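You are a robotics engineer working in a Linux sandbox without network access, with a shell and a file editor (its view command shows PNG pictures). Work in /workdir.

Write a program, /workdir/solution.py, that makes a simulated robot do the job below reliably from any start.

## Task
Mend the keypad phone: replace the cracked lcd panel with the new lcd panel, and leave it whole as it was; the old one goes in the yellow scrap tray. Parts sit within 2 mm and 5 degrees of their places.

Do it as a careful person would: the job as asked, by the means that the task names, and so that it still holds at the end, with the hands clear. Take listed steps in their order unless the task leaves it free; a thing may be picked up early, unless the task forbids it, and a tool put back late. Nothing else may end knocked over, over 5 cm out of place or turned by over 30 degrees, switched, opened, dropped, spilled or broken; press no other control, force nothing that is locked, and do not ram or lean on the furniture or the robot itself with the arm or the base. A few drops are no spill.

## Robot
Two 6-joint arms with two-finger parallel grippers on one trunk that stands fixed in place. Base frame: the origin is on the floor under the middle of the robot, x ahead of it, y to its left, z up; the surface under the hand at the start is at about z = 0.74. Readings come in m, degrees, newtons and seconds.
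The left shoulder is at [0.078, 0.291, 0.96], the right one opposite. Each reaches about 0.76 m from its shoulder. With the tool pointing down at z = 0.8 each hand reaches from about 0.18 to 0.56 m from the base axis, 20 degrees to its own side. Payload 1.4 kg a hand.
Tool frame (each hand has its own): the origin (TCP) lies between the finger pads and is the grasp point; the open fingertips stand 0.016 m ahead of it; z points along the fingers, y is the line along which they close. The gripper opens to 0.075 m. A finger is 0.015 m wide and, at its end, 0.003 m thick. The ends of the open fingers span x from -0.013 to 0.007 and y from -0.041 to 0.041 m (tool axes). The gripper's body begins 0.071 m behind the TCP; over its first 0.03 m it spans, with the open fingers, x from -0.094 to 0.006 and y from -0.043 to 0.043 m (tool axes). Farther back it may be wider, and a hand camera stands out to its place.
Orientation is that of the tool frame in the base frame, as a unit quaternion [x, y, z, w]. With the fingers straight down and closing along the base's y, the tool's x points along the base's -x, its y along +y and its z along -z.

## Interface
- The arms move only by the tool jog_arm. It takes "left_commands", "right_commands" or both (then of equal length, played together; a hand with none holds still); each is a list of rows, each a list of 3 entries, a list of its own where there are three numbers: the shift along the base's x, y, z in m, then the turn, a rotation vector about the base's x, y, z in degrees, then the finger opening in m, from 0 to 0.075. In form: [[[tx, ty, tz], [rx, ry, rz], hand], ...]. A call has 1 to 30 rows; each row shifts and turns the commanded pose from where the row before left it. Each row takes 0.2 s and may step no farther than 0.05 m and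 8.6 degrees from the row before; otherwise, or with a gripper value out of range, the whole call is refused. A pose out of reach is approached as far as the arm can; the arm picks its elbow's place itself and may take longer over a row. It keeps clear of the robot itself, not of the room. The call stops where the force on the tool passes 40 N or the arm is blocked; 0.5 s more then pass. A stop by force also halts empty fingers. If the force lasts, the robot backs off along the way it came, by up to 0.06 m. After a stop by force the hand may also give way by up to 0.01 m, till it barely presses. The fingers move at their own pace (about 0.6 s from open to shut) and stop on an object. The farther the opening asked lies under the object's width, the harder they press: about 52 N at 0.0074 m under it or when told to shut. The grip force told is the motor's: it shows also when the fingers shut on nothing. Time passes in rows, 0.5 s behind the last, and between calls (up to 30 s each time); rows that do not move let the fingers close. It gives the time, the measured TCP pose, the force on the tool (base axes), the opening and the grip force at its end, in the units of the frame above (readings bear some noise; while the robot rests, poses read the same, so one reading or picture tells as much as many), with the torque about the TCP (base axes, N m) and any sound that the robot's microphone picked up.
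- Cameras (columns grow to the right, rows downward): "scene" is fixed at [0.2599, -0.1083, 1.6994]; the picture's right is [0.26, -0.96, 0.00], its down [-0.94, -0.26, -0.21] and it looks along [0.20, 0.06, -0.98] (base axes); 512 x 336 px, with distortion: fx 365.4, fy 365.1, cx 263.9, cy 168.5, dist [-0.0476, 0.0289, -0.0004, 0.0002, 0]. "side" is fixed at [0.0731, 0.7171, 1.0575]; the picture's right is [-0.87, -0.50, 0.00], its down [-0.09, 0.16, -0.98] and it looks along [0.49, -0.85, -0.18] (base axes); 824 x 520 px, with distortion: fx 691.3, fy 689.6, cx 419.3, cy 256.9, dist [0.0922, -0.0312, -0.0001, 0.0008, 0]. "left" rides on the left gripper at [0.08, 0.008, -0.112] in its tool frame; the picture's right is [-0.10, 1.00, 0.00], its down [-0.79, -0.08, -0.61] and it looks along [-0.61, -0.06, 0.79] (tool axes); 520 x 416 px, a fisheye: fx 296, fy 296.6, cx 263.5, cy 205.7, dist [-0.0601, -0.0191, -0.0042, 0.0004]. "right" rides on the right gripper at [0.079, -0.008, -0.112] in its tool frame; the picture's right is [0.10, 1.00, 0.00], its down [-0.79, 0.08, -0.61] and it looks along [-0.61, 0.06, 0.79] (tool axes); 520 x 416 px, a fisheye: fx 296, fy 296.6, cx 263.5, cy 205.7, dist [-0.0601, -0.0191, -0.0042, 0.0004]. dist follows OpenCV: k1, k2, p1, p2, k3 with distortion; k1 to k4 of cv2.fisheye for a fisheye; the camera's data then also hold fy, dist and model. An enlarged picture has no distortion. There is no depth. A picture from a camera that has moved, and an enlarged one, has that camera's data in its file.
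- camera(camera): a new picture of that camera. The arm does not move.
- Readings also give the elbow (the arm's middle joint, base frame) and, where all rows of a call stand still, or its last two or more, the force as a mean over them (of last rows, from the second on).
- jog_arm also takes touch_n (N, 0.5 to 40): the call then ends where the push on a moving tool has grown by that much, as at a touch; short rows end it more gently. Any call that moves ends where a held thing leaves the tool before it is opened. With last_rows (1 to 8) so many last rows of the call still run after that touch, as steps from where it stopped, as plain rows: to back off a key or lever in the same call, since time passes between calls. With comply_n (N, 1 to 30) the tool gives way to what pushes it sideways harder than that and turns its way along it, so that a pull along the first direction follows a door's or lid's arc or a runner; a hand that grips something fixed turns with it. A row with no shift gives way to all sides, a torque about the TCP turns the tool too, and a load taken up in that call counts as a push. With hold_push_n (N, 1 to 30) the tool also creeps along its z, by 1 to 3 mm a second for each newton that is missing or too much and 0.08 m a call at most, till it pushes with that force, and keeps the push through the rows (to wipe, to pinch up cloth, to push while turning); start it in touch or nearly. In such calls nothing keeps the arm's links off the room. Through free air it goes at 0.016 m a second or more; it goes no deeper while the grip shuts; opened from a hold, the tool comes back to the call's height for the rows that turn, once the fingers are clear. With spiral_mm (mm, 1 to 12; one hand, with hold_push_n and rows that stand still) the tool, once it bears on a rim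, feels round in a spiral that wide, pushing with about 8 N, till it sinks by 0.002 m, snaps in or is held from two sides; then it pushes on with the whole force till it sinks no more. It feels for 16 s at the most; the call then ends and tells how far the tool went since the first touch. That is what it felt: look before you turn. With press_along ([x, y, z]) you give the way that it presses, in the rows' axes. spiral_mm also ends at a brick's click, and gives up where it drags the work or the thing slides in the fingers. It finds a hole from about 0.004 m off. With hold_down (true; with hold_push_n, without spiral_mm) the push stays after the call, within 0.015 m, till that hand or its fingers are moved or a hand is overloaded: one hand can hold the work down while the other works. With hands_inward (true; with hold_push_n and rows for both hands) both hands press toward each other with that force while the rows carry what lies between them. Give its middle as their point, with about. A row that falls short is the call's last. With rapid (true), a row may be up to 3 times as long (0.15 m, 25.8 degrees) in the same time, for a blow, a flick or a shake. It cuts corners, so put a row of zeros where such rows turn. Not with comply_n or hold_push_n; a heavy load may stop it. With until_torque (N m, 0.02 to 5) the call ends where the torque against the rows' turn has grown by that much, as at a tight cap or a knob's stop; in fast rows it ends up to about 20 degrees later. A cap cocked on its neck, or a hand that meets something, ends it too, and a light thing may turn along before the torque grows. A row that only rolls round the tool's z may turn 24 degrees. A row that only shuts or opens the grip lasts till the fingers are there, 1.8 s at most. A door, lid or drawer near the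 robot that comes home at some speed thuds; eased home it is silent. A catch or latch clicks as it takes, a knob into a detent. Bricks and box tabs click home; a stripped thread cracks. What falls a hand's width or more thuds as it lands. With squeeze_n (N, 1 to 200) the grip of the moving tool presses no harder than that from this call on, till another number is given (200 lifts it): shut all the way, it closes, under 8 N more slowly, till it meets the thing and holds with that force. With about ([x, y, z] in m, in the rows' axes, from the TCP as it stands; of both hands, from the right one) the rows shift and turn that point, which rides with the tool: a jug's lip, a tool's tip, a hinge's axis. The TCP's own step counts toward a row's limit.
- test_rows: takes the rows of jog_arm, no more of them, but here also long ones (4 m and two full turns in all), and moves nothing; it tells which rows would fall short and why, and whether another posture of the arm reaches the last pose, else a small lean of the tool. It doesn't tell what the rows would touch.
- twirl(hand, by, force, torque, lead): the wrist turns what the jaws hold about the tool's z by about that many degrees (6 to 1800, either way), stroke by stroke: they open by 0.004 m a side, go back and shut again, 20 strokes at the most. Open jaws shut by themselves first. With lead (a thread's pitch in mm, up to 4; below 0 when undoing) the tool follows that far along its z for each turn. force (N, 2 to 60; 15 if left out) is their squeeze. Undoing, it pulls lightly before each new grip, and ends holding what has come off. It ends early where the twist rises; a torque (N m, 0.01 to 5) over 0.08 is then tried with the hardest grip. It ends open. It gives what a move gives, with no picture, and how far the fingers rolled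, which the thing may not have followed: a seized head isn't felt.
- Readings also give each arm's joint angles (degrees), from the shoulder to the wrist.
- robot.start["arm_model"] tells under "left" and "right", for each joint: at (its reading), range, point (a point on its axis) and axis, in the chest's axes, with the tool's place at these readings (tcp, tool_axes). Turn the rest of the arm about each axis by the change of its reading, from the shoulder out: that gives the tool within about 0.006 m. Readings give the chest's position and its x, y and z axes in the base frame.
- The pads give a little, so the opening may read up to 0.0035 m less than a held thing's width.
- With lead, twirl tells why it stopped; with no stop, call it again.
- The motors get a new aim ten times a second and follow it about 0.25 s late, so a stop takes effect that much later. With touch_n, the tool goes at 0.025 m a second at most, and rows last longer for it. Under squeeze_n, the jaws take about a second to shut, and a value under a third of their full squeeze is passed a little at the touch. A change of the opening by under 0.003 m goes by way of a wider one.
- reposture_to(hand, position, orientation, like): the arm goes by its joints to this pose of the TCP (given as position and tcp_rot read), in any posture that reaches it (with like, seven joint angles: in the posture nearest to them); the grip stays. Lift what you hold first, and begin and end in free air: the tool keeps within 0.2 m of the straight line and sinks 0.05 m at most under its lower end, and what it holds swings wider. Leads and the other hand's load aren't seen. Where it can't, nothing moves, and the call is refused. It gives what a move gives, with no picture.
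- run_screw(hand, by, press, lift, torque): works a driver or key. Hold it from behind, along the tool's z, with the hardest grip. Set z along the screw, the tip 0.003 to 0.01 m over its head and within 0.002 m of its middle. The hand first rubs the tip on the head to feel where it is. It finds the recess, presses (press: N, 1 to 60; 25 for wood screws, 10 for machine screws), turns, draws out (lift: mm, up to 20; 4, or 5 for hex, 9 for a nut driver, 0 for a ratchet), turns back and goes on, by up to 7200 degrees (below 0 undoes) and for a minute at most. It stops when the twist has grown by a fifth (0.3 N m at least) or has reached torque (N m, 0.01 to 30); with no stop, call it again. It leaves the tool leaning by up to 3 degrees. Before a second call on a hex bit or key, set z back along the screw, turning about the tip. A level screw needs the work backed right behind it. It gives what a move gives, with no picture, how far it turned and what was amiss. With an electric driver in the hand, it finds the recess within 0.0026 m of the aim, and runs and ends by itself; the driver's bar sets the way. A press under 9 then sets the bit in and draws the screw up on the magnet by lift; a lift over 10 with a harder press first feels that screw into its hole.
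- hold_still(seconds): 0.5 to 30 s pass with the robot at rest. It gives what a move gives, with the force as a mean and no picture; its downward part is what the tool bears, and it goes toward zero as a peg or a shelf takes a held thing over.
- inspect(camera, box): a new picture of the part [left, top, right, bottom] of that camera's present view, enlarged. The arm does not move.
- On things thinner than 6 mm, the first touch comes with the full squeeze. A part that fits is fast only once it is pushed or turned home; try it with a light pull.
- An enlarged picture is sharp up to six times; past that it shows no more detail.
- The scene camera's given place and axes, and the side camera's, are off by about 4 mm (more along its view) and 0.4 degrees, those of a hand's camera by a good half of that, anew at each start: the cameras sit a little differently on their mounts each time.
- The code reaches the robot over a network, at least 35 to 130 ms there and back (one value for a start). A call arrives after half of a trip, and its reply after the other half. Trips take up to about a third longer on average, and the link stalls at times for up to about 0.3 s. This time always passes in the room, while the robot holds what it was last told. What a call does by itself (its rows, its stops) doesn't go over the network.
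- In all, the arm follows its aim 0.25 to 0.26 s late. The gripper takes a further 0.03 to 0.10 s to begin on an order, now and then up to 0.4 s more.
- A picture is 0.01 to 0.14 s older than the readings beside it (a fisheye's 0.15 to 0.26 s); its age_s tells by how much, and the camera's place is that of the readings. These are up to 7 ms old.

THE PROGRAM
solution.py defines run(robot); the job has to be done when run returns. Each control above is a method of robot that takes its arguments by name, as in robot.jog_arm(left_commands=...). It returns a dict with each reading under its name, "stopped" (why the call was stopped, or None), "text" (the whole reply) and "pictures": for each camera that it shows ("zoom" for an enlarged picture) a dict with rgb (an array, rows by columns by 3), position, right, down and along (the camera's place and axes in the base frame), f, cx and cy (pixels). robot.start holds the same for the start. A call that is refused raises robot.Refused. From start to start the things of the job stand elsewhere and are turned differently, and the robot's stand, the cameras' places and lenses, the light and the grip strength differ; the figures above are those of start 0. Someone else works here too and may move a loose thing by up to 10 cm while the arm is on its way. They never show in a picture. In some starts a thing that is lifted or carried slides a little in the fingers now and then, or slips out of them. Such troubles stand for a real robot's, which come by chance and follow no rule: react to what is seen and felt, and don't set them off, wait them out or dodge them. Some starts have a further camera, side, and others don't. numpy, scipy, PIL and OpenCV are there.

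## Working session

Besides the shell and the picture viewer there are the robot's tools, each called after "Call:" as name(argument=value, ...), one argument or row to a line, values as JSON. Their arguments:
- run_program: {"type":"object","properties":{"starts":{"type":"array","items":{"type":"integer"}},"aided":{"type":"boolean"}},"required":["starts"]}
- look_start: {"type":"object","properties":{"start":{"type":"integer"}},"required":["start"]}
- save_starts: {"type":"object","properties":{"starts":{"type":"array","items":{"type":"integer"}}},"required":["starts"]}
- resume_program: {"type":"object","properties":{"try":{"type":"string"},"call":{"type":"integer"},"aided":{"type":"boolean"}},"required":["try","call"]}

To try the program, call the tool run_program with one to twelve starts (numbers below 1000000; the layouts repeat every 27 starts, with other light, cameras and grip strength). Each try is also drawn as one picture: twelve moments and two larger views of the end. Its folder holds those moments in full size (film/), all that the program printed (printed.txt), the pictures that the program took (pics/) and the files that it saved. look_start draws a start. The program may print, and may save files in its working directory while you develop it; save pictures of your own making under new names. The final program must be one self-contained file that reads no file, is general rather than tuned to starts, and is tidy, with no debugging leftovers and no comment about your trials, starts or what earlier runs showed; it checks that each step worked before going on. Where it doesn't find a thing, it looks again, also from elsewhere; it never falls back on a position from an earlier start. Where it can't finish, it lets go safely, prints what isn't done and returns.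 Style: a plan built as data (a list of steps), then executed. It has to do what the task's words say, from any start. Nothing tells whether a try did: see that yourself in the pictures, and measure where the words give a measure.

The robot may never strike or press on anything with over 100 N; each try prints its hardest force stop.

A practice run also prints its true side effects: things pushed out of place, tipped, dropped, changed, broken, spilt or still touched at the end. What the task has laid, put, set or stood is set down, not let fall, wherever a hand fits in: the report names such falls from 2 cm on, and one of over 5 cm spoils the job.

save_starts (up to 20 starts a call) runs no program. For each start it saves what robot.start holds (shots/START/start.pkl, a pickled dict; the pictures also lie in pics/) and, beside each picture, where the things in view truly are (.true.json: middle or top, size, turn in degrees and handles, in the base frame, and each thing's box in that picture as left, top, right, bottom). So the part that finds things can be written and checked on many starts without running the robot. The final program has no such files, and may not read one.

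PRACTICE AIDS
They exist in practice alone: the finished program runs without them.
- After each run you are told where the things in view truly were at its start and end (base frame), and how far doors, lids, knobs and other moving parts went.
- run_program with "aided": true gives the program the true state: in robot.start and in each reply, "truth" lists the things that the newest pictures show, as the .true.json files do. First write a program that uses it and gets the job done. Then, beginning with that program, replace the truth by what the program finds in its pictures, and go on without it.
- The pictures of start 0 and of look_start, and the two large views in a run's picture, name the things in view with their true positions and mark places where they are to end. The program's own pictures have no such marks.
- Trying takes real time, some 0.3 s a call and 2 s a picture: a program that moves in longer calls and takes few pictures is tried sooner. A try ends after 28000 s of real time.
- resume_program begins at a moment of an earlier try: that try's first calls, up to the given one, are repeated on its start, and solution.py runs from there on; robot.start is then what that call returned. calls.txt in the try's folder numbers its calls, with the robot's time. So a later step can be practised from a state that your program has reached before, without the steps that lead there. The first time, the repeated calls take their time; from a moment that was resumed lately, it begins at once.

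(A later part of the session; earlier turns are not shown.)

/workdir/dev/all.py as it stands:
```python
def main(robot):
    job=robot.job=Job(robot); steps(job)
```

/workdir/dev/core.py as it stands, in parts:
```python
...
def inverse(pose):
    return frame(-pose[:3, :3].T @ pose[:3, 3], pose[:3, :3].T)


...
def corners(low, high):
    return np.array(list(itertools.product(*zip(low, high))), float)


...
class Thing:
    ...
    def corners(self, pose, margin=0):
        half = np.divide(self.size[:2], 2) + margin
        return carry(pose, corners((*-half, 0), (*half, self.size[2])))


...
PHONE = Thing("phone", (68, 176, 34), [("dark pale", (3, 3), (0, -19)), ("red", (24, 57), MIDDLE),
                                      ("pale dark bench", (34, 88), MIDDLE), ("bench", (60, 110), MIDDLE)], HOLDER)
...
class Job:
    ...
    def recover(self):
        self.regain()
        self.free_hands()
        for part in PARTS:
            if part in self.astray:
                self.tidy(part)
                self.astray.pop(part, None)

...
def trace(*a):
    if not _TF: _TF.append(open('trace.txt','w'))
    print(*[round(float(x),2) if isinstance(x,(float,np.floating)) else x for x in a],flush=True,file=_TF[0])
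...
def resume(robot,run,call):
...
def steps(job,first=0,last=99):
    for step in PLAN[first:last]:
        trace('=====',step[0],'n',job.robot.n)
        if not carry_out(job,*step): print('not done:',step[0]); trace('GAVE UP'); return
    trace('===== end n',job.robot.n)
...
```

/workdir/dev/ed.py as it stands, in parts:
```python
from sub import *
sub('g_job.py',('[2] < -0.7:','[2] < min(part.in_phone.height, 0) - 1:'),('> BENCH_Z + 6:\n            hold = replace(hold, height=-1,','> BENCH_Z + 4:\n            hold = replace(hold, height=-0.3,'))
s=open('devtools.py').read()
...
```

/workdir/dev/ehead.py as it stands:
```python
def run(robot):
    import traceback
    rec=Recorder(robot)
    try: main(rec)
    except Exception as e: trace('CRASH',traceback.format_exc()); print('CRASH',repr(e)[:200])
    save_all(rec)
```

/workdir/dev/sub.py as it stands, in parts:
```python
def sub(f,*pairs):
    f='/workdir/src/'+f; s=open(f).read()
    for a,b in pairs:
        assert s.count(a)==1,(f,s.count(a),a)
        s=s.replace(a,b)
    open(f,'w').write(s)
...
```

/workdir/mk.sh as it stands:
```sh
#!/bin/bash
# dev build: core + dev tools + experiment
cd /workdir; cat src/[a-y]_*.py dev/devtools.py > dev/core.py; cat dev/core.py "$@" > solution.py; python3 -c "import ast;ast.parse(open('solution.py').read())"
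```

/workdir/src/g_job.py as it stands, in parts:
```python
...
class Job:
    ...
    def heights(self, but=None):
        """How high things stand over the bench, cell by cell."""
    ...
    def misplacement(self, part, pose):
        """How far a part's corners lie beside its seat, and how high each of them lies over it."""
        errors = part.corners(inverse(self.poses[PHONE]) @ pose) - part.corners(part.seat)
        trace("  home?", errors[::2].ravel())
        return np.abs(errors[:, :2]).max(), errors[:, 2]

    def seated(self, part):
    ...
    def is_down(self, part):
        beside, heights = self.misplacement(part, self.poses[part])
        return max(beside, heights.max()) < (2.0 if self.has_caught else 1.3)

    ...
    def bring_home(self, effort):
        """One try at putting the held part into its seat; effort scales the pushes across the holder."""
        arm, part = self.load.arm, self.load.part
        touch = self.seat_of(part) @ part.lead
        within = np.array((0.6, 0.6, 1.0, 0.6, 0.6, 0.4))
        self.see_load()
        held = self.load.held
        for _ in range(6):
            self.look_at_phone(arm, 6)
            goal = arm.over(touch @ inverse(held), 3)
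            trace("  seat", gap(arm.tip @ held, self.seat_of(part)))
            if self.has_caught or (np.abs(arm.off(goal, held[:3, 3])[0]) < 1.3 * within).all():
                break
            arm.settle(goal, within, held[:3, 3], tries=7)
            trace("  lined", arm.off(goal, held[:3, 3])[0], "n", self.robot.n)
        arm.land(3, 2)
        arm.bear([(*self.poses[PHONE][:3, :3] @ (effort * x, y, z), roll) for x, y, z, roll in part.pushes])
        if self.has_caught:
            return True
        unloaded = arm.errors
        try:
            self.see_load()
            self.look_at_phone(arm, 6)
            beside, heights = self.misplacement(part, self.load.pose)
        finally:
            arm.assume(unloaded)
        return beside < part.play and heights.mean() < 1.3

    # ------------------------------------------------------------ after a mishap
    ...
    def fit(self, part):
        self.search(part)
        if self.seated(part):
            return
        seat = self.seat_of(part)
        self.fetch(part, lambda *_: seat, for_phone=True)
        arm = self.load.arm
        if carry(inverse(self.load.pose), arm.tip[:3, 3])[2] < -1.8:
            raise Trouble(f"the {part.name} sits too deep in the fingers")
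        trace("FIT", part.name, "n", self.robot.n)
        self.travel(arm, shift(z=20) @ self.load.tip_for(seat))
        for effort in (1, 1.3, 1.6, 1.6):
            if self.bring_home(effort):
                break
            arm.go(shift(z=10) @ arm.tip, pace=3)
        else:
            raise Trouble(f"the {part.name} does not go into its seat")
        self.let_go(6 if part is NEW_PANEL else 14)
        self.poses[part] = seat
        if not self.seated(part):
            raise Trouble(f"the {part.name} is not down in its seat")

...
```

```bash
cd /workdir && python3 - <<'E'
import sys; sys.path.insert(0,'dev')
from sub import *
sub('g_job.py',
('''        """How far a part's corners lie beside its seat, and how high each of them lies over it."""
        errors = part.corners(inverse(self.poses[PHONE]) @ pose) - part.corners(part.seat)
        trace("  home?", errors[::2].ravel())
        return np.abs(errors[:, :2]).max(), errors[:, 2]
''','''        """How far a part's corners lie beside its seat, along the holder's x and y, and how high each of them lies over it."""
        errors = part.corners(inverse(self.poses[PHONE]) @ pose) - part.corners(part.seat)
        trace("  home?", errors[::2].ravel())
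        return np.abs(errors[:, :2]).max(0), errors[:, 2]
'''),
("return max(beside, heights.max()) < (2.0","return max(*beside, *heights) < (2.0"),
('''effort scales the pushes across the holder."""''','''effort scales the pushes along the holder's x and y, and grows where they fall short."""'''),
("@ (effort * x, y, z), roll)","@ (*effort * (x, y), z), roll)"),
("        return beside < part.play and heights.mean() < 1.3\n","        effort[beside.argmax()] += 0.5\n        return beside.max() < part.play and heights.mean() < 1.3\n"),
("        for effort in (1, 1.3, 1.6, 1.6):\n","        effort = np.ones(2)\n        for _ in range(4):\n"),
)
E
awk '/^===== fit the new panel/{p=1} /^FIT new/{p=0} p' runs/076_start92/trace.txt | grep -v "^  sync" | cut -c1-170 | head -70;  awk '/^===== snap the cover/{p=1} /^FIT cover/{p=0} p' runs/076_start92/trace.txt | grep -v "^  sync" | cut -c1-170 | head -40
```

```text
===== fit the new panel n 149
direct -420.55 right (270, 5)
relay 1.5 0.47 [336.00 -44.00 740.00] -60.0 right (180, -25) left (270, 17)
PICK new panel right (180, -25) n 149
  see new panel 1.0 110 moved [-0.32 -1.64 -0.28 -0.16  0.35 -0.25] at [ 588.33 -132.89  739.72] tilt 0.39 seat 
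  hold 0.02 14.0 8 -0.32
  see new panel 1.0 110 moved [-0.32  1.75 -0.31 -0.03 -0.00  0.15] at [ 588.01 -131.14  739.41] tilt 0.39 seat 
  lined [-1.69  0.67 -0.38  0.03  0.39  0.02] n 160
  see new panel 1.0 110 moved [-0.07  0.89  0.40  0.05 -0.05  0.12] at [ 587.94 -130.25  739.81] tilt 0.33 seat 
   land 8 8 z 740.78 ahead [-0.01  3.56  0.04 -0.08 -0.08 -0.01] lag 1.64 push 1.93 F [-6.9, -2.6, 7.1]
  see new panel 1.0 110 moved [-0.64 -0.39 -1.84 -0.13  0.20 -0.06] at [ 587.30 -130.64  737.97] tilt 0.56 seat 
  landed [-0.51  1.42  0.73 -0.01  0.52 -0.06] turned [-0.13  0.20 -0.06] n 163
  grip 45.1 n 165 [ 0.28  1.35  0.58  0.02  0.66 -0.09]
  load new panel 0.96 86 w 45.1 moved [ 0.59  0.02  0.51  0.32 -0.11  0.01] held [ -0.56   0.02   2.46  19.81 -20.26 -88.40]
SET DOWN new panel [336.00 -44.00 740.00] n 168
  load new panel 0.98 88 w 45.1 moved [ 0.00 -0.01 -0.05  0.07  0.15 -0.01] held [ -0.58   0.02   2.51  19.99 -20.29 -88.38]
   land 8.54 8.54 z 742.8 ahead [ 0.08  2.23  0.01 -0.08 -0.00  0.01] lag 1.4 push 0.77 F [-1.0, -1.7, 3.5]
PICK new panel left (270, 17) n 178
  see new panel 0.93 104 moved [ 0.53  1.89  3.22 -0.08 -0.46 -0.10] at [337.38 -42.61 743.22] tilt 0.46 seat 
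  hold 0.06 14.0 8 1.52
  see new panel 0.93 104 moved [-0.20 -1.11  0.12  0.23 -0.15 -0.04] at [337.18 -43.71 743.34] tilt 0.63 seat 
   land 8 8 z 747.11 ahead [ 0.01  3.17  0.34 -0.24  0.40  0.07] lag 1.58 push 1.55 F [-4.6, 2.7, 6.0]
  see new panel 0.93 104 moved [-0.59  0.39 -1.81 -0.03  0.01 -0.08] at [336.59 -43.32 741.53] tilt 0.61 seat 
  landed [-0.25  1.66  4.00 -0.24 -0.38 -0.00] turned [-0.03  0.01 -0.08] n 187
  see new panel 1.0 106 moved [ 0.36 -0.49  2.02 -0.01  0.07 -0.02] at [336.94 -43.81 743.55] tilt 0.54 seat 
  lined [ 0.66  0.54  0.40  0.56  0.50 -0.44] n 193
  see new panel 0.93 104 moved [-0.82 -0.80 -0.26 -0.00 -0.00 -0.08] at [336.12 -44.61 743.29] tilt 0.54 seat 
   land 8 8 z 746.59 ahead [ 0.02  3.03  0.52 -0.50  0.31  0.01] lag 1.68 push 1.55 F [-3.1, 2.6, 6.7]
  see new panel 0.93 104 moved [-0.39  0.87 -1.61  0.26  0.13  0.01] at [335.73 -43.74 741.68] tilt 0.54 seat 
  landed [ 0.21  1.77  3.44  0.31  0.14 -0.40] turned [0.26 0.13 0.01] n 196
  see new panel 0.94 104 moved [ 1.66 -0.20  2.18 -0.31 -0.28  0.14] at [337.38 -43.94 743.86] tilt 0.68 seat 
  lined [ 0.98  0.21  0.17  0.66 -0.28 -0.21] n 202
  see new panel 1.0 117 moved [-0.76 -0.28 -0.69 -0.02  0.10 -0.06] at [336.62 -44.22 743.17] tilt 0.59 seat 
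   land 8 8 z 747.14 ahead [-0.04  3.08  0.58 -0.50  0.50  0.02] lag 1.72 push 1.55 F [-3.2, 3.4, 5.6]
  see new panel 1.0 109 moved [-1.13  0.44 -1.39  0.28  0.25 -0.05] at [335.49 -43.78 741.78] tilt 0.46 seat 
  landed [ 0.00  2.49  3.85  0.18 -0.61 -0.25] turned [ 0.28  0.25 -0.05] n 205
TROUBLE fit the new panel the fingers missed the new panel n 208
  see new panel 1.0 112 moved [ 1.95 -0.63  2.05 -0.74  0.04  0.09] at [337.44 -44.41 743.83] tilt 0.53 seat 
TIDY new panel [-186.31  -93.75    3.83] [ -0.23  -0.50 -60.26] left (270, 5) crowding 0 n 212
direct -0.23 left (270, 17)
PICK new panel left (270, 17) n 212
  see new panel 1.0 117 moved [-1.15  0.34 -0.65  0.48 -0.39 -0.09] at [336.28 -44.07 743.18] tilt 0.7 seat 
  hold 0.06 14.0 8 1.51
  see new panel 0.94 105 moved [-0.53 -0.82  0.20  0.19  0.33 -0.08] at [335.75 -44.89 743.38] tilt 0.44 seat 
   land 8 8 z 746.38 ahead [ 0.03  3.47  0.28 -0.12  0.62 -0.00] lag 1.89 push 1.55 F [-1.7, 0.9, 7.2]
  see new panel 0.93 104 moved [-0.06  0.65 -1.75  0.06  0.00  0.06] at [335.69 -44.24 741.63] tilt 0.47 seat 
  landed [-1.59  1.52  2.74 -0.81 -0.04 -0.18] turned [0.06 0.00 0.06] n 221
  see new panel 0.93 104 moved [ 0.97  0.19  1.76 -0.24 -0.21  0.06] at [336.66 -44.05 743.39] tilt 0.58 seat 
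  lined [-0.08  0.82  0.29  0.12  0.97 -0.21] n 227
  see new panel 0.93 104 moved [-1.08 -0.70 -0.02  0.05  0.16 -0.13] at [335.59 -44.74 743.36] tilt 0.43 seat 
   land 8 8 z 745.93 ahead [-0.01  3.38  0.23 -0.13  0.53  0.02] lag 1.98 push 1.55 F [-2.1, 3.6, 6.9]
  see new panel 0.93 104 moved [-0.32  0.47 -1.38  0.20  0.08  0.01] at [335.27 -44.28 741.98] tilt 0.45 seat 
  landed [-0.70  2.06  2.17 -0.36  0.56 -0.19] turned [0.20 0.08 0.01] n 230
  grip 34.0 n 232 [-1.30  0.79  0.29 -0.04  0.07 -0.01]
  load new panel 0.92 86 w 34.0 moved [-0.10 -0.05  0.18  0.01  0.31 -0.02] held [ -0.00  -1.06   2.14 -16.67  -0.21  -0.01]
===== snap the cover on n 314
direct 1.85 left (270, 14)
PICK cover left (270, 14) n 314
  poor 0.07 [303.68 189.91 738.34]
  wide 0.23 16 [302.39 202.24 754.85]
  see cover 0.23 16 moved [ 4.93 31.15 16.61 -2.60 27.03 -2.98] at [302.39 202.24 754.85] tilt 27.63 seat 
TROUBLE snap the cover on the cover is not where it was n 317
search cover 0.95 [378.00 214.00 740.00] -7.5
  outline 0.93 [378.16 216.10 731.31] -5.19 3.05
direct 1.85 left (270, 14)
PICK cover left (270, 14) n 325
  see cover 0.85 99 moved [ 3.12  4.40 -2.97  2.11  0.65 -0.10] at [380.36 218.10 737.03] tilt 2.21 seat 
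  hold 0.08 14.0 8 3.65
  see cover 0.91 105 moved [-0.28 -1.59  0.44 -0.49 -0.13 -0.33] at [380.08 216.51 737.47] tilt 1.7 seat 
   land 8 8 z 739.4 ahead [-0.01  2.39  0.03  0.02  0.02 -0.01] lag 1.19 push 1.12 F [-3.0, 1.6, 5.0]
  see cover 0.91 105 moved [-0.49  0.05 -0.94  0.04  0.12 -0.01] at [379.59 216.56 736.53] tilt 1.78 seat 
  landed [1.00 1.36 1.68 0.28 0.64 0.07] turned [ 0.04  0.12 -0.01] n 333
  grip 47.4 n 335 [ 1.10  3.23  1.33 -0.07  0.58  0.10]
  load cover 0.89 90 w 47.4 moved [-0.13 -0.03  0.52 -0.41  0.22 -0.05] held [  0.13   1.40   1.93 -12.99  -0.24   0.15]
```

```bash
cd /workdir && cat dev/e20.py; sed -n 1,200p dev/devtools.py | grep -n "def dropping" -A45; ./mk.sh dev/ehead.py dev/all.py
```

```text
def main(robot):
    job=robot.job=Job(robot); seed=int(job.scene.rgb.sum())%100003; rng=np.random.default_rng(seed)
    hit={COVER:rng.choice([1,2,9]),HOUSING:rng.choice([1,2,9]),BOARD:rng.choice([1,2,9]),OLD_PANEL:rng.choice([1,2,9,9]),NEW_PANEL:rng.choice([1,2,9])}
    trace('HITS',{k.name:int(v) for k,v in hit.items()})
    dropping(job,lambda part,n,rng: rng.uniform(0.05,1.0) if n==hit[part] else None)
    steps(job)
52:def dropping(job,choose,salt=0):
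53-    "opens the fingers in mid-carry where choose(part, count, rng) gives a share of the way"
54-    rng=np.random.default_rng(int(job.scene.rgb.sum())%100003+salt); counts={}; travel=job.travel
55-    def trav(arm,goal):
56-        if not job.load: return travel(arm,goal)
57-        part=job.load.part; counts[part]=counts.get(part,0)+1; share=choose(part,counts[part],rng)
58-        if share is None: return travel(arm,goal)
59-        play=arm.play
60-        def cut(aims,**o):
61-            del arm.play; k=max(1,int(share*(len(aims)-4))); aims=np.array(aims[:k+3])
62-            rows=[]; pose=arm.commanded
63-            for i,aim in enumerate(aims):
64-                st=gap(arm.tcp(aim),pose); st=np.r_[st[:3].round(1),st[3:].round(2)]; pose=moved(pose,st)
65-                rows.append([(st[:3]/1000).tolist(),st[3:].tolist(),0.0 if i<k else (arm.width+3)/1000])
66-            for f in range(0,len(rows),30):
67-                arm.read(job.robot.jog_arm(**{arm.side+'_commands':rows[f:f+30]},rapid=True))
68-                if arm.reply['stopped']: break
69-            arm.aim=aims[-1]; arm.commanded=pose; arm.opening=arm.width; arm.stopped=bool(arm.reply['stopped'])
70-            trace('DROPPED',part.name,share,carry(inverse(job.poses[PHONE]),job.load.pose[:3,3]),'n',job.robot.n)
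71-            raise Trouble('dropped on purpose')
72-        arm.play=cut
73-        return travel(arm,goal)
74-    job.travel=trav
```

Call:
run_program(
  starts=[95,97],
)

```text
start 95: the program ran to its end; ended at 449 s after 318 calls; force stops 0; side effects: none; picture: runs/077_start95/film.png
truly, at the start (base frame, m): new lcd panel middle [0.448, -0.047, 0.742], turned -57.0 degrees; front housing middle [0.53, 0.042, 0.768], turned -90.0 degrees; rear housing middle [0.53, 0.042, 0.772], turned -90.0 degrees; red back cover middle [0.53, 0.042, 0.777], turned -90.0 degrees; scrap tray top [0.575, -0.107, 0.744], turned -96.0 degrees; purple cell middle [0.455, -0.283, 0.772], turned 98.0 degrees; purple cell middle [0.505, -0.283, 0.772], turned -90.0 degrees; purple cell middle [0.455, -0.333, 0.772], turned 145.0 degrees; purple cell middle [0.505, -0.333, 0.772], turned -43.0 degrees; yellow scrap tray middle [0.575, -0.107, 0.752], turned -96.0 degrees; purple cell middle [0.455, -0.383, 0.772], turned -168.0 degrees; purple cell middle [0.505, -0.383, 0.772], turned 4.0 degrees; purple cell middle [0.455, -0.433, 0.772], turned -121.0 degrees; purple cell middle [0.505, -0.433, 0.772], turned 51.0 degrees; blue control board middle [0.59, -0.358, 0.755], turned -92.0 degrees
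truly, at the end (base frame, m): new lcd panel middle [0.53, 0.018, 0.767], turned -90.0 degrees; front housing middle [0.53, 0.042, 0.768], turned -90.0 degrees; rear housing middle [0.53, 0.042, 0.772], turned -90.0 degrees; red back cover middle [0.53, 0.042, 0.777], turned -90.0 degrees; cracked lcd panel middle [0.57, -0.113, 0.746], turned -161.0 degrees; scrap tray top [0.575, -0.107, 0.744], turned -96.0 degrees; purple cell middle [0.455, -0.433, 0.772], turned -121.0 degrees; purple cell middle [0.455, -0.383, 0.772], turned -168.0 degrees; purple cell middle [0.455, -0.333, 0.772], turned 145.0 degrees; purple cell middle [0.505, -0.433, 0.772], turned 51.0 degrees; purple cell middle [0.455, -0.283, 0.772], turned 98.0 degrees; purple cell middle [0.505, -0.383, 0.772], turned 4.0 degrees; purple cell middle [0.505, -0.333, 0.772], turned -43.0 degrees; power bank base middle [0.515, -0.553, 0.794], turned -90.0 degrees; purple cell middle [0.505, -0.283, 0.772], turned -90.0 degrees

start 97: the program ran to its end; ended at 499 s after 360 calls; force stops 0; side effects: none; picture: runs/077_start97/film.png
truly, at the start (base frame, m): new lcd panel middle [0.43, -0.149, 0.742], turned -105.0 degrees; front housing middle [0.53, 0.042, 0.768], turned -90.0 degrees; rear housing middle [0.53, 0.042, 0.772], turned -90.0 degrees; red back cover middle [0.53, 0.042, 0.777], turned -90.0 degrees; scrap tray top [0.571, -0.118, 0.744], turned -65.0 degrees; purple cell middle [0.455, -0.283, 0.772], turned 98.0 degrees; purple cell middle [0.455, -0.333, 0.772], turned 145.0 degrees; purple cell middle [0.505, -0.283, 0.772], turned -90.0 degrees; yellow scrap tray middle [0.571, -0.118, 0.752], turned -65.0 degrees; purple cell middle [0.505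, -0.333, 0.772], turned -43.0 degrees; purple cell middle [0.455, -0.383, 0.772], turned -168.0 degrees
truly, at the end (base frame, m): new lcd panel middle [0.53, 0.018, 0.767], turned -90.0 degrees; front housing middle [0.53, 0.042, 0.768], turned -90.0 degrees; rear housing middle [0.53, 0.042, 0.772], turned -90.0 degrees; red back cover middle [0.53, 0.042, 0.777], turned -90.0 degrees; cracked lcd panel middle [0.566, -0.119, 0.746], turned -160.0 degrees; scrap tray top [0.571, -0.118, 0.744], turned -65.0 degrees; purple cell middle [0.455, -0.433, 0.772], turned -121.0 degrees; purple cell middle [0.455, -0.383, 0.772], turned -168.0 degrees; purple cell middle [0.455, -0.333, 0.772], turned 145.0 degrees; purple cell middle [0.505, -0.433, 0.772], turned 51.0 degrees; purple cell middle [0.455, -0.283, 0.772], turned 98.0 degrees; purple cell middle [0.505, -0.383, 0.772], turned 4.0 degrees; purple cell middle [0.505, -0.333, 0.772], turned -43.0 degrees; power bank base middle [0.515, -0.553, 0.794], turned -90.0 degrees; purple cell middle [0.505, -0.283, 0.772], turned -90.0 degrees
fit the new panel: the new panel is not where it was
```

```bash
cd /workdir && cat > dev/res.py <<'E'
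def main(robot):
    job=resume(robot,'076_start97',52); job.arms[0].stopped=True; job.recover(); steps(job,2,3)
E
./mk.sh dev/ehead.py dev/res.py
```

```text
(no output)
```

Call:
resume_program(
  try="076_start97",
  call=52,
)

```text
start 97: the program ran to its end; ended at 130 s after 37 calls; force stops 0; side effects: none; picture: runs/078_start97/film.png
truly, at the start (base frame, m): new lcd panel middle [0.43, -0.149, 0.742], turned -105.0 degrees; front housing middle [0.53, 0.042, 0.768], turned -90.0 degrees; rear housing middle [0.53, 0.042, 0.772], turned -90.0 degrees; red back cover middle [0.53, 0.042, 0.777], turned -90.0 degrees; scrap tray top [0.571, -0.118, 0.744], turned -65.0 degrees; purple cell middle [0.455, -0.283, 0.772], turned 98.0 degrees; purple cell middle [0.455, -0.333, 0.772], turned 145.0 degrees; purple cell middle [0.505, -0.283, 0.772], turned -90.0 degrees; yellow scrap tray middle [0.571, -0.118, 0.752], turned -65.0 degrees; purple cell middle [0.505, -0.333, 0.772], turned -43.0 degrees; purple cell middle [0.455, -0.383, 0.772], turned -168.0 degrees
truly, at the end (base frame, m): new lcd panel middle [0.43, -0.149, 0.742], turned -105.0 degrees; green main board middle [0.53, 0.042, 0.771], turned -90.0 degrees; tiny loudspeaker middle [0.53, 0.004, 0.772], turned -90.0 degrees; white flat battery middle [0.367, 0.014, 0.749], turned -134.0 degrees; front housing middle [0.53, 0.042, 0.768], turned -90.0 degrees; rear housing middle [0.353, 0.0, 0.745], turned -134.0 degrees; red back cover middle [0.305, 0.159, 0.743], turned -91.0 degrees; scrap tray top [0.571, -0.118, 0.744], turned -65.0 degrees; yellow scrap tray middle [0.571, -0.118, 0.752], turned -65.0 degrees; purple cell middle [0.455,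 -0.283, 0.772], turned 98.0 degrees; purple cell middle [0.505, -0.283, 0.772], turned -90.0 degrees; purple cell middle [0.455, -0.333, 0.772], turned 145.0 degrees; purple cell middle [0.505, -0.333, 0.772], turned -43.0 degrees; purple cell middle [0.455, -0.383, 0.772], turned -168.0 degrees; purple cell middle [0.505, -0.383, 0.772], turned 4.0 degrees; blue control board middle [0.59, -0.358, 0.755], turned -92.0 degrees
```

```bash
cd /workdir && cut -c1-180 runs/078_start97/trace.txt | tail -30
```

```text
search rear housing 0.84 [492.00  48.00 740.00] 0.0
  outline 0.97 [494.45  50.35 750.09] -1.28 42.33
  see rear housing 0.93 55 moved [ 0.78  1.67 -0.23  0.58 -2.66  0.06] at [494.11  54.12 756.09] tilt 44.97 seat 
TIDY rear housing [-34.65   8.29  16.09] [ -0.08 -44.97  -1.48] right (270, 0) crowding 0 n 65
PICK rear housing right (270, 0) n 65
  see rear housing 0.72 108 moved [ 0.78  0.65  0.97 -0.52  4.00  0.35] at [494.89  54.77 757.06] tilt 40.98 seat 
  hold 5.21 16 2 -4.0
  see rear housing 0.75 135 moved [ 1.00 -1.48 -0.51 -0.13 -0.11 -0.25] at [495.89  53.28 756.56] tilt 41.09 seat 
  lined [-1.09  0.59  0.75 -0.58  0.93 -0.50] n 73
  see rear housing 0.75 127 moved [ 0.38 -0.15  0.18 -0.04 -0.11 -0.03] at [496.28  53.13 756.74] tilt 41.2 seat 
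   land 2 2 z 763.61 ahead [-0.15  3.36  0.09  0.00 -0.49  0.00] lag 1.68 push 1.87 F [-4.1, -3.8, 7.0]
  see rear housing 0.82 139 moved [-0.46 -0.49 -1.38 -0.10  0.21  0.05] at [495.82  52.64 755.36] tilt 40.99 seat 
  landed [-0.62  0.78  1.55 -0.95  0.70 -0.44] turned [-0.10  0.21  0.05] n 76
  grip 47.1 n 78 [-1.83 -3.05 -1.58 -1.12  0.09 -0.01]
  load rear housing 0.77 119 w 46.8 moved [-0.12 -0.07 -0.16 -0.17  0.03  0.27] held [ 0.11 -1.76  3.67  0.04 -1.14 -0.32]
SET DOWN rear housing [350.00   0.00 740.00] n 81
  load rear housing 0.83 128 w 47.1 moved [ 0.11  0.09 -0.17 -0.14 -0.19 -0.19] held [ 0.11 -1.88  3.85  0.01 -0.90 -0.14]
   land 9.94 9.94 z 745.05 ahead [-0.04  2.68 -0.01  0.12 -0.01 -0.01] lag 1.63 push 0.85 F [-1.5, -2.5, 5.0]
===== take off the rear housing n 89
===== end n 89
```

```bash
cd /workdir && cp -r src v/src_078 && ./mk.sh dev/ehead.py dev/e20.py
```

```text
(no output)
```

Call:
run_program(
  starts=[100,101,102,103,104,105,106,107],
)

```text
start 100: the program ran to its end; ended at 530 s after 393 calls; force stops 0; side effects: none; picture: runs/079_start100/film.png
truly, at the start (base frame, m): new lcd panel middle [0.41, -0.064, 0.742], turned -101.0 degrees; front housing middle [0.53, 0.042, 0.768], turned -90.0 degrees; rear housing middle [0.53, 0.042, 0.772], turned -90.0 degrees; red back cover middle [0.53, 0.042, 0.777], turned -90.0 degrees; scrap tray top [0.595, -0.143, 0.744], turned -108.0 degrees; purple cell middle [0.455, -0.283, 0.772], turned 98.0 degrees; purple cell middle [0.455, -0.333, 0.772], turned 145.0 degrees; purple cell middle [0.505, -0.283, 0.772], turned -90.0 degrees; purple cell middle [0.505, -0.333, 0.772], turned -43.0 degrees; purple cell middle [0.455, -0.383, 0.772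], turned -168.0 degrees; yellow scrap tray middle [0.595, -0.143, 0.752], turned -108.0 degrees; purple cell middle [0.505, -0.383, 0.772], turned 4.0 degrees; purple cell middle [0.455, -0.433, 0.772], turned -121.0 degrees; purple cell middle [0.505, -0.433, 0.772], turned 51.0 degrees; blue control board middle [0.59, -0.358, 0.755], turned -92.0 degrees
truly, at the end (base frame, m): new lcd panel middle [0.53, 0.019, 0.767], turned -90.0 degrees; front housing middle [0.53, 0.042, 0.768], turned -90.0 degrees; rear housing middle [0.53, 0.042, 0.772], turned -90.0 degrees; red back cover middle [0.53, 0.042, 0.777], turned -90.0 degrees; cracked lcd panel middle [0.588, -0.149, 0.746], turned -165.0 degrees; scrap tray top [0.595, -0.143, 0.744], turned -108.0 degrees; purple cell middle [0.455, -0.433, 0.772], turned -121.0 degrees; purple cell middle [0.455, -0.383, 0.772], turned -168.0 degrees; purple cell middle [0.455, -0.333, 0.772], turned 145.0 degrees; purple cell middle [0.505, -0.433, 0.772], turned 51.0 degrees; purple cell middle [0.455, -0.283, 0.772], turned 98.0 degrees; purple cell middle [0.505, -0.383, 0.772], turned 4.0 degrees; purple cell middle [0.505, -0.333, 0.772], turned -43.0 degrees; power bank base middle [0.515, -0.553, 0.794], turned -90.0 degrees; purple cell middle [0.505, -0.283, 0.772], turned -90.0 degrees
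fit the new panel: dropped on purpose
snap the cover on: dropped on purpose

start 101: the program ran to its end; ended at 215 s after 150 calls; force stops 0; side effects: none; picture: runs/079_start101/film.png
truly, at the start (base frame, m): new lcd panel middle [0.42, -0.043, 0.742], turned -90.0 degrees; front housing middle [0.53, 0.043, 0.768], turned -90.0 degrees; rear housing middle [0.53, 0.043, 0.772], turned -90.0 degrees; red back cover middle [0.53, 0.043, 0.777], turned -90.0 degrees; scrap tray top [0.575, -0.122, 0.744], turned 118.0 degrees; purple cell middle [0.455, -0.283, 0.772], turned 98.0 degrees; purple cell middle [0.505, -0.282, 0.772], turned -90.0 degrees; purple cell middle [0.455, -0.333, 0.772], turned 145.0 degrees; yellow scrap tray middle [0.575, -0.122, 0.752], turned 118.0 degrees; purple cell middle [0.505, -0.333, 0.772], turned -43.0 degrees; purple cell middle [0.455, -0.382, 0.772], turned -168.0 degrees; purple cell middle [0.505, -0.382, 0.772], turned 4.0 degrees; purple cell middle [0.455, -0.433, 0.772], turned -121.0 degrees; purple cell middle [0.505, -0.433, 0.772], turned 51.0 degrees; blue control board middle [0.59, -0.357, 0.755], turned -92.0 degrees
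truly, at the end (base frame, m): new lcd panel middle [0.42, -0.043, 0.742], turned -90.0 degrees; green main board middle [0.328, 0.022, 0.741], turned -105.0 degrees; tiny loudspeaker middle [0.318, -0.014, 0.743], turned -105.0 degrees; camera module middle [0.323, 0.004, 0.744], turned -105.0 degrees; white flat battery middle [0.415, 0.117, 0.749], turned -91.0 degrees; front housing middle [0.53, 0.043, 0.768], turned -90.0 degrees; rear housing middle [0.414, 0.097, 0.745], turned -91.0 degrees; red back cover middle [0.341, 0.152, 0.743], turned -91.0 degrees; cracked lcd panel middle [0.265, 0.025, 0.742], turned 180.0 degrees; scrap tray top [0.575, -0.122, 0.744], turned 118.0 degrees; yellow scrap tray middle [0.575, -0.122, 0.752], turned 118.0 degrees; purple cell middle [0.455, -0.283, 0.772], turned 98.0 degrees; purple cell middle [0.505, -0.282, 0.772], turned -90.0 degrees; purple cell middle [0.455, -0.333, 0.772], turned 145.0 degrees; purple cell middle [0.505, -0.333, 0.772], turned -43.0 degrees; purple cell middle [0.455, -0.382, 0.772], turned -168.0 degrees
take off the cover: dropped on purpose
put the cracked panel in the scrap tray: the right arm was stopped: row 19 (row 19: the arm would meet the robot's body; short by 0.019 m and 0.0 degrees)
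put the cracked panel in the scrap tray: the right arm was stopped: row 6 (row 6: the arm would meet the robot's body; short by 0.015 m and 0.0 degrees)
put the cracked panel in the scrap tray: the right arm was stopped: row 6 (row 6: the arm would meet the robot's body; short by 0.019 m and 0.0 degrees)
put the cracked panel in the scrap tray: the right arm was stopped: row 6 (row 6: the arm would meet the robot's body; short by 0.008 m and 0.0 degrees)
it found no way there; nothing moved
put the cracked panel in the scrap tray: the right arm was stopped: row 6 (row 6: the arm would meet the robot's body; short by 0.03 m and 0.0 degrees)
put the cracked panel in the scrap tray: the right arm was stopped: row 6 (row 6: the arm would meet the robot's body; short by 0.019 m and 0.0 degrees)
put the cracked panel in the scrap tray: the right arm was stopped: row 6 (row 6: the arm would meet the robot's body; short by 0.019 m and 0.0 degrees)
not done: put the cracked panel in the scrap tray

start 102: the program ran to its end; ended at 768 s after 546 calls; force stops 0; side effects: none; picture: runs/079_start102/film.png
truly, at the start (base frame, m): new lcd panel middle [0.585, -0.036, 0.742], turned -111.0 degrees; front housing middle [0.53, 0.092, 0.768], turned -90.0 degrees; rear housing middle [0.53, 0.092, 0.772], turned -90.0 degrees; red back cover middle [0.53, 0.092, 0.777], turned -90.0 degrees; scrap tray top [0.391, 0.053, 0.744], turned 24.0 degrees; purple cell middle [0.455, -0.233, 0.772], turned 98.0 degrees; yellow scrap tray middle [0.391, 0.053, 0.752], turned 24.0 degrees; purple cell middle [0.455, -0.283, 0.772], turned 145.0 degrees; purple cell middle [0.505, -0.233, 0.772], turned -90.0 degrees; purple cell middle [0.505, -0.283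, 0.772], turned -43.0 degrees; purple cell middle [0.455, -0.333, 0.772], turned -168.0 degrees; purple cell middle [0.505, -0.333, 0.772], turned 4.0 degrees; purple cell middle [0.455, -0.383, 0.772], turned -121.0 degrees; purple cell middle [0.505, -0.383, 0.772], turned 51.0 degrees; blue control board middle [0.59, -0.308, 0.755], turned -92.0 degrees; leaflet middle [0.802, 0.175, 0.873], turned -93.0 degrees
truly, at the end (base frame, m): new lcd panel middle [0.53, 0.068, 0.767], turned -90.0 degrees; front housing middle [0.53, 0.092, 0.768], turned -90.0 degrees; rear housing middle [0.53, 0.092, 0.772], turned -90.0 degrees; red back cover middle [0.53, 0.092, 0.777], turned -90.0 degrees; cracked lcd panel middle [0.383, 0.057, 0.746], turned 140.0 degrees; scrap tray top [0.391, 0.053, 0.744], turned 24.0 degrees; purple cell middle [0.455, -0.383, 0.772], turned -121.0 degrees; purple cell middle [0.455, -0.333, 0.772], turned -168.0 degrees; purple cell middle [0.455, -0.283, 0.772], turned 145.0 degrees; purple cell middle [0.505, -0.383, 0.772], turned 51.0 degrees; purple cell middle [0.505, -0.333, 0.772], turned 4.0 degrees; power bank base middle [0.515, -0.503, 0.794], turned -90.0 degrees; purple cell middle [0.455, -0.233, 0.772], turned 98.0 degrees; purple cell middle [0.505, -0.283, 0.772], turned -43.0 degrees; purple cell middle [0.505, -0.233, 0.772], turned -90.0 degrees
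take off the cover: dropped on purpose
take out the board: dropped on purpose
fit the new panel: dropped on purpose
snap the rear housing on: dropped on purpose
snap the rear housing on: the left arm was stopped: stopped in row 10 (left hand): the held thing left the tool; the commanded pose is now the measured one

start 103: the program ran to its end; ended at 762 s after 533 calls; force stops 0; side effects: none; picture: runs/079_start103/film.png
truly, at the start (base frame, m): new lcd panel middle [0.534, -0.025, 0.742], turned -53.0 degrees; front housing middle [0.53, 0.142, 0.768], turned -90.0 degrees; rear housing middle [0.53, 0.142, 0.772], turned -90.0 degrees; red back cover middle [0.53, 0.142, 0.777], turned -90.0 degrees; scrap tray top [0.387, 0.174, 0.744], turned -116.0 degrees; yellow scrap tray middle [0.387, 0.174, 0.752], turned -116.0 degrees; purple cell middle [0.455, -0.183, 0.772], turned 98.0 degrees; purple cell middle [0.455, -0.233, 0.772], turned 145.0 degrees; purple cell middle [0.505, -0.183, 0.772], turned -90.0 degrees; purple cell middle [0.505, -0.233, 0.772], turned -43.0 degrees; purple cell middle [0.455, -0.283, 0.772], turned -168.0 degrees; purple cell middle [0.505, -0.283, 0.772], turned 4.0 degrees; purple cell middle [0.455, -0.333, 0.772], turned -121.0 degrees; purple cell middle [0.505, -0.333, 0.772], turned 51.0 degrees; blue control board middle [0.59, -0.258, 0.755], turned -92.0 degrees
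truly, at the end (base frame, m): new lcd panel middle [0.53, 0.118, 0.767], turned -90.0 degrees; front housing middle [0.53, 0.142, 0.768], turned -90.0 degrees; rear housing middle [0.53, 0.142, 0.772], turned -90.0 degrees; red back cover middle [0.53, 0.142, 0.777], turned -90.0 degrees; cracked lcd panel middle [0.379, 0.176, 0.746], turned 159.0 degrees; scrap tray top [0.387, 0.174, 0.744], turned -116.0 degrees; purple cell middle [0.455, -0.333, 0.772], turned -121.0 degrees; purple cell middle [0.455, -0.283, 0.772], turned -168.0 degrees; power bank base middle [0.515, -0.453, 0.794], turned -90.0 degrees; purple cell middle [0.505, -0.333, 0.772], turned 51.0 degrees; purple cell middle [0.455, -0.233, 0.772], turned 145.0 degrees; purple cell middle [0.505, -0.283, 0.772], turned 4.0 degrees; yellow scrap tray middle [0.387, 0.174, 0.752], turned -116.0 degrees; purple cell middle [0.455, -0.183, 0.772], turned 98.0 degrees; purple cell middle [0.505, -0.233, 0.772], turned -43.0 degrees
take out the board: dropped on purpose
put the cracked panel in the scrap tray: dropped on purpose
put the cracked panel in the scrap tray: the cracked panel is not where it was
fit the new panel: dropped on purpose
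snap the rear housing on: dropped on purpose

start 104: the program ran to its end; ended at 287 s after 280 calls; force stops 0; side effects: pb cell0 is still touched; picture: runs/079_start104/film.png
truly, at the start (base frame, m): new lcd panel middle [0.391, 0.053, 0.742], turned -107.0 degrees; front housing middle [0.53, 0.143, 0.768], turned -90.0 degrees; rear housing middle [0.53, 0.143, 0.772], turned -90.0 degrees; red back cover middle [0.53, 0.143, 0.777], turned -90.0 degrees; scrap tray top [0.582, -0.082, 0.744], turned -71.0 degrees; purple cell middle [0.455, -0.183, 0.772], turned 98.0 degrees; purple cell middle [0.455, -0.233, 0.772], turned 145.0 degrees; purple cell middle [0.505, -0.182, 0.772], turned -90.0 degrees; purple cell middle [0.505, -0.233, 0.772], turned -43.0 degrees; purple cell middle [0.455, -0.282, 0.772], turned -168.0 degrees; purple cell middle [0.505, -0.282, 0.772], turned 4.0 degrees; purple cell middle [0.455, -0.333, 0.772], turned -121.0 degrees; yellow scrap tray middle [0.582, -0.082, 0.752], turned -71.0 degrees; purple cell middle [0.505, -0.333, 0.772], turned 51.0 degrees; blue control board middle [0.59, -0.257, 0.755], turned -92.0 degrees; grey top plate middle [0.68, -0.257, 0.752], turned -88.0 degrees
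truly, at the end (base frame, m): new lcd panel middle [0.391, 0.053, 0.742], turned -107.0 degrees; green main board middle [0.53, 0.142, 0.771], turned -90.0 degrees; tiny loudspeaker middle [0.53, 0.104, 0.772], turned -90.0 degrees; camera module middle [0.53, 0.123, 0.773], turned -90.0 degrees; front housing middle [0.53, 0.142, 0.768], turned -90.0 degrees; rear housing middle [0.454, 0.151, 0.746], turned -89.0 degrees; red back cover middle [0.303, 0.223, 0.743], turned -90.0 degrees; scrap tray top [0.582, -0.082, 0.744], turned -71.0 degrees; purple cell middle [0.455, -0.183, 0.772], turned 98.0 degrees; purple cell middle [0.505, -0.184, 0.773], turned -89.0 degrees; purple cell middle [0.455, -0.233, 0.772], turned 145.0 degrees; purple cell middle [0.505, -0.233, 0.772], turned -43.0 degrees; purple cell middle [0.455, -0.282, 0.772], turned -168.0 degrees; purple cell middle [0.505, -0.282, 0.772], turned 4.0 degrees; yellow scrap tray middle [0.582, -0.082, 0.752], turned -71.0 degrees; blue control board middle [0.59, -0.257, 0.755], turned -92.0 degrees
take off the rear housing: dropped on purpose
take off the rear housing: did not find the rear housing
take off the rear housing: the rear housing is not where it was
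take off the rear housing: did not find the rear housing
take off the rear housing: the rear housing is not where it was
take off the rear housing: the rear housing is not where it was
take off the rear housing: the rear housing is not where it was
not done: take off the rear housing

start 105: the program ran to its end; ended at 966 s after 769 calls; force stops 0; side effects: kp cover is still touched; picture: runs/079_start105/film.png
truly, at the start (base frame, m): new lcd panel middle [0.441, -0.026, 0.742], turned -120.0 degrees; front housing middle [0.53, 0.042, 0.768], turned -90.0 degrees; rear housing middle [0.53, 0.042, 0.772], turned -90.0 degrees; red back cover middle [0.53, 0.042, 0.777], turned -90.0 degrees; scrap tray top [0.606, -0.141, 0.744], turned -113.0 degrees; purple cell middle [0.455, -0.283, 0.772], turned 98.0 degrees; purple cell middle [0.455, -0.333, 0.772], turned 145.0 degrees; purple cell middle [0.505, -0.283, 0.772], turned -90.0 degrees; purple cell middle [0.505, -0.333, 0.772], turned -43.0 degrees; purple cell middle [0.455, -0.383, 0.772], turned -168.0 degrees; purple cell middle [0.505, -0.383, 0.772], turned 4.0 degrees; purple cell middle [0.455, -0.433, 0.772], turned -121.0 degrees; yellow scrap tray middle [0.606, -0.141, 0.752], turned -113.0 degrees; purple cell middle [0.505, -0.433, 0.772], turned 51.0 degrees; blue control board middle [0.59, -0.358, 0.755], turned -92.0 degrees; grey top plate middle [0.68, -0.358, 0.752], turned -88.0 degrees
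truly, at the end (base frame, m): new lcd panel middle [0.53, 0.018, 0.767], turned -90.0 degrees; white flat battery middle [0.53, 0.062, 0.775], turned -90.0 degrees; front housing middle [0.53, 0.042, 0.768], turned -90.0 degrees; rear housing middle [0.53, 0.042, 0.772], turned -90.0 degrees; red back cover middle [0.529, 0.042, 0.786], turned -90.0 degrees; cracked lcd panel middle [0.597, -0.149, 0.746], turned -163.0 degrees; scrap tray top [0.606, -0.141, 0.744], turned -113.0 degrees; yellow scrap tray middle [0.606, -0.141, 0.752], turned -113.0 degrees; leaflet middle [0.844, 0.022, 0.873], turned -91.0 degrees; purple cell middle [0.455, -0.433, 0.772], turned -121.0 degrees; purple cell middle [0.505, -0.283, 0.772], turned -90.0 degrees; purple cell middle [0.455, -0.383, 0.772], turned -168.0 degrees; purple cell middle [0.455, -0.283, 0.772], turned 98.0 degrees; purple cell middle [0.455, -0.333, 0.772], turned 145.0 degrees; purple cell middle [0.505, -0.433, 0.772], turned 51.0 degrees; purple cell middle [0.505, -0.383, 0.772], turned 4.0 degrees
take off the rear housing: dropped on purpose
put the cracked panel in the scrap tray: dropped on purpose
snap the cover on: dropped on purpose
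snap the cover on: the cover is not where it was
snap the cover on: the cover is not where it was
snap the cover on: the cover does not go into its seat
snap the cover on: the cover does not go into its seat
snap the cover on: the cover does not go into its seat
snap the cover on: the cover does not go into its seat
not done: snap the cover on

start 106: the program ran to its end; ended at 278 s after 245 calls; force stops 0; side effects: none; picture: runs/079_start106/film.png
truly, at the start (base frame, m): new lcd panel middle [0.437, -0.108, 0.742], turned -123.0 degrees; front housing middle [0.53, 0.042, 0.768], turned -90.0 degrees; rear housing middle [0.53, 0.042, 0.772], turned -90.0 degrees; red back cover middle [0.53, 0.042, 0.777], turned -90.0 degrees; scrap tray top [0.583, -0.141, 0.744], turned -76.0 degrees; purple cell middle [0.455, -0.283, 0.772], turned 98.0 degrees; purple cell middle [0.455, -0.333, 0.772], turned 145.0 degrees; purple cell middle [0.505, -0.283, 0.772], turned -90.0 degrees; purple cell middle [0.505, -0.333, 0.772], turned -43.0 degrees; purple cell middle [0.455, -0.383, 0.772], turned -168.0 degrees; yellow scrap tray middle [0.583, -0.141, 0.752], turned -76.0 degrees; purple cell middle [0.505, -0.383, 0.772], turned 4.0 degrees; purple cell middle [0.455, -0.433, 0.772], turned -121.0 degrees; purple cell middle [0.505, -0.433, 0.772], turned 51.0 degrees; blue control board middle [0.59, -0.358, 0.755], turned -92.0 degrees
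truly, at the end (base frame, m): new lcd panel middle [0.379, -0.127, 0.742], turned -123.0 degrees; green main board middle [0.53, 0.042, 0.771], turned -90.0 degrees; tiny loudspeaker middle [0.53, 0.004, 0.772], turned -90.0 degrees; camera module middle [0.53, 0.023, 0.773], turned -90.0 degrees; front housing middle [0.53, 0.042, 0.768], turned -90.0 degrees; rear housing middle [0.454, 0.051, 0.746], turned -92.0 degrees; red back cover middle [0.305, 0.162, 0.743], turned -90.0 degrees; scrap tray top [0.583, -0.141, 0.744], turned -76.0 degrees; yellow scrap tray middle [0.583, -0.141, 0.752], turned -76.0 degrees; purple cell middle [0.455, -0.283, 0.772], turned 98.0 degrees; purple cell middle [0.505, -0.283, 0.772], turned -90.0 degrees; purple cell middle [0.455, -0.333, 0.772], turned 145.0 degrees; purple cell middle [0.505, -0.333, 0.772], turned -43.0 degrees; purple cell middle [0.455, -0.383, 0.772], turned -168.0 degrees; purple cell middle [0.505, -0.383, 0.772], turned 4.0 degrees; blue control board middle [0.59, -0.358, 0.755], turned -92.0 degrees
take off the rear housing: dropped on purpose
take off the rear housing: did not find the rear housing
take off the rear housing: the rear housing is not where it was
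take off the rear housing: the rear housing is not where it was
take off the rear housing: the rear housing is not where it was
take off the rear housing: the rear housing is not where it was
take off the rear housing: the rear housing is not where it was
not done: take off the rear housing

start 107: the program ran to its end; ended at 354 s after 278 calls; force stops 0; side effects: none; picture: runs/079_start107/film.png
truly, at the start (base frame, m): new lcd panel middle [0.503, -0.207, 0.742], turned -66.0 degrees; front housing middle [0.53, 0.042, 0.768], turned -90.0 degrees; rear housing middle [0.53, 0.042, 0.772], turned -90.0 degrees; red back cover middle [0.53, 0.042, 0.777], turned -90.0 degrees; scrap tray top [0.614, -0.092, 0.744], turned -94.0 degrees; purple cell middle [0.455, -0.283, 0.772], turned 98.0 degrees; purple cell middle [0.455, -0.333, 0.772], turned 145.0 degrees; purple cell middle [0.505, -0.283, 0.772], turned -90.0 degrees; purple cell middle [0.505, -0.333, 0.772], turned -43.0 degrees; purple cell middle [0.455, -0.383, 0.772], turned -168.0 degrees; purple cell middle [0.505, -0.383, 0.772], turned 4.0 degrees; purple cell middle [0.455, -0.433, 0.772], turned -121.0 degrees; yellow scrap tray middle [0.614, -0.092, 0.752], turned -94.0 degrees; purple cell middle [0.505, -0.433, 0.772], turned 51.0 degrees; blue control board middle [0.59, -0.358, 0.755], turned -92.0 degrees
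truly, at the end (base frame, m): new lcd panel middle [0.503, -0.207, 0.742], turned -66.0 degrees; green main board middle [0.5, 0.056, 0.759], turned -90.0 degrees; tiny loudspeaker middle [0.479, 0.018, 0.742], turned -88.0 degrees; camera module middle [0.488, 0.037, 0.744], turned -88.0 degrees; front housing middle [0.53, 0.042, 0.768], turned -90.0 degrees; rear housing middle [0.307, 0.168, 0.745], turned -89.0 degrees; red back cover middle [0.307, 0.168, 0.75], turned -89.0 degrees; cracked lcd panel middle [0.53, 0.018, 0.767], turned -90.0 degrees; scrap tray top [0.614, -0.092, 0.744], turned -94.0 degrees; yellow scrap tray middle [0.614, -0.092, 0.752], turned -94.0 degrees; purple cell middle [0.455, -0.433, 0.772], turned -121.0 degrees; leaflet middle [0.819, 0.023, 0.873], turned -95.0 degrees; purple cell middle [0.455, -0.383, 0.772], turned -168.0 degrees; purple cell middle [0.455, -0.333, 0.772], turned 145.0 degrees; purple cell middle [0.505, -0.283, 0.772], turned -90.0 degrees; purple cell middle [0.455, -0.283, 0.772], turned 98.0 degrees
take off the cover: dropped on purpose
take off the rear housing: the rear housing is not where it was
take out the board: dropped on purpose
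take out the board: the board is not where it was
take out the board: the board is not where it was
take out the board: the board is not where it was
take out the board: the board is not where it was
take out the board: the board is not where it was
take out the board: the board is not where it was
not done: take out the board
```

```bash
cd /workdir && for d in runs/0[4-7]*; do f=$d/trace.txt; [ -f $f ] || continue; grep -aq "^HITS" $f && continue; awk -v d=$(basename $d) '/^(PICK|SET DOWN|FIT)/{last=$0} /^TROUBLE.*(left the tool|left the fingers|sit right)/{print d, "|", substr(last,1,50), "|", substr($0,9,110); want=1} want&&/^TIDY|GAVE UP/{print "      ->", substr($0,1,110); want=0}' $f; done | cut -c1-210; ls -d runs/0[5-7]* | wc -l
```

```text
055_start45 | SET DOWN board [278.00 -72.00 740.00] n 96 | take out the board the left arm was stopped: stopped in row 24 (left hand): the held thing left the tool; the 
      -> TIDY board [-158.38 -102.77    1.57] [  0.24  -0.05 -73.50] left (270, 0, -2) crowding 20.42 n 110
055_start47 | PICK cracked panel right (270, 0) n 121 | put the cracked panel in the scrap tray the right arm was stopped: stopped in row 28 (right hand): the held th
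055_start48 | SET DOWN rear housing [374.00 190.00 740.00] n 65 | take off the rear housing the left arm was stopped: stopped in row 18 (left hand): the held thing left the too
      -> TIDY rear housing [-62.19  46.05   5.01] [-0.71 -9.00 13.43] left (90, 0) crowding 0 n 79
070_start81 | SET DOWN rear housing [378.00 158.00 740.00] n 55 | take off the rear housing the left arm was stopped: stopped in row 16 (left hand): the held thing left the too
      -> TIDY rear housing [-76.02  32.99  11.07] [-12.13   0.54  -0.30] left (270, 0) crowding 0 n 70
070_start81 | FIT cover n 295 | snap the cover on the left arm was stopped: stopped in row 9 (left hand): the held thing left the tool; the co
      -> TIDY cover [-204.36   93.56   -1.23] [ 0.42  0.50 -0.66] left (270, 0) crowding 0 n 309
070_start83 | FIT rear housing n 260 | snap the rear housing on the left arm was stopped: stopped in row 16 (left hand): the held thing left the tool
      -> TIDY rear housing [-100.29   29.86   -1.49] [0.29 0.61 4.72] left (270, 0) crowding 0 n 274
070_start85 | SET DOWN rear housing [376.00 164.00 740.00] n 63 | take off the rear housing the left arm was stopped: stopped in row 12 (left hand): the held thing left the too
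      -> TIDY rear housing [-36.90  10.29  14.56] [ -0.16 -40.65  -1.03] left (270, 0) crowding 0 n 83
076_start94 | PICK rear housing left (270, 0) n 37 | take off the rear housing the left arm was stopped: stopped in row 9 (left hand): the held thing left the tool
      -> TIDY rear housing [ 0.34 -0.25 27.39] [ 0.06  1.07 -0.88] left (270, 0) crowding 0 n 61
076_start97 | SET DOWN rear housing [376.00 128.00 740.00] n 51 | take off the rear housing the left arm was stopped: stopped in row 10 (left hand): the held thing left the too
      -> GAVE UP
101
```

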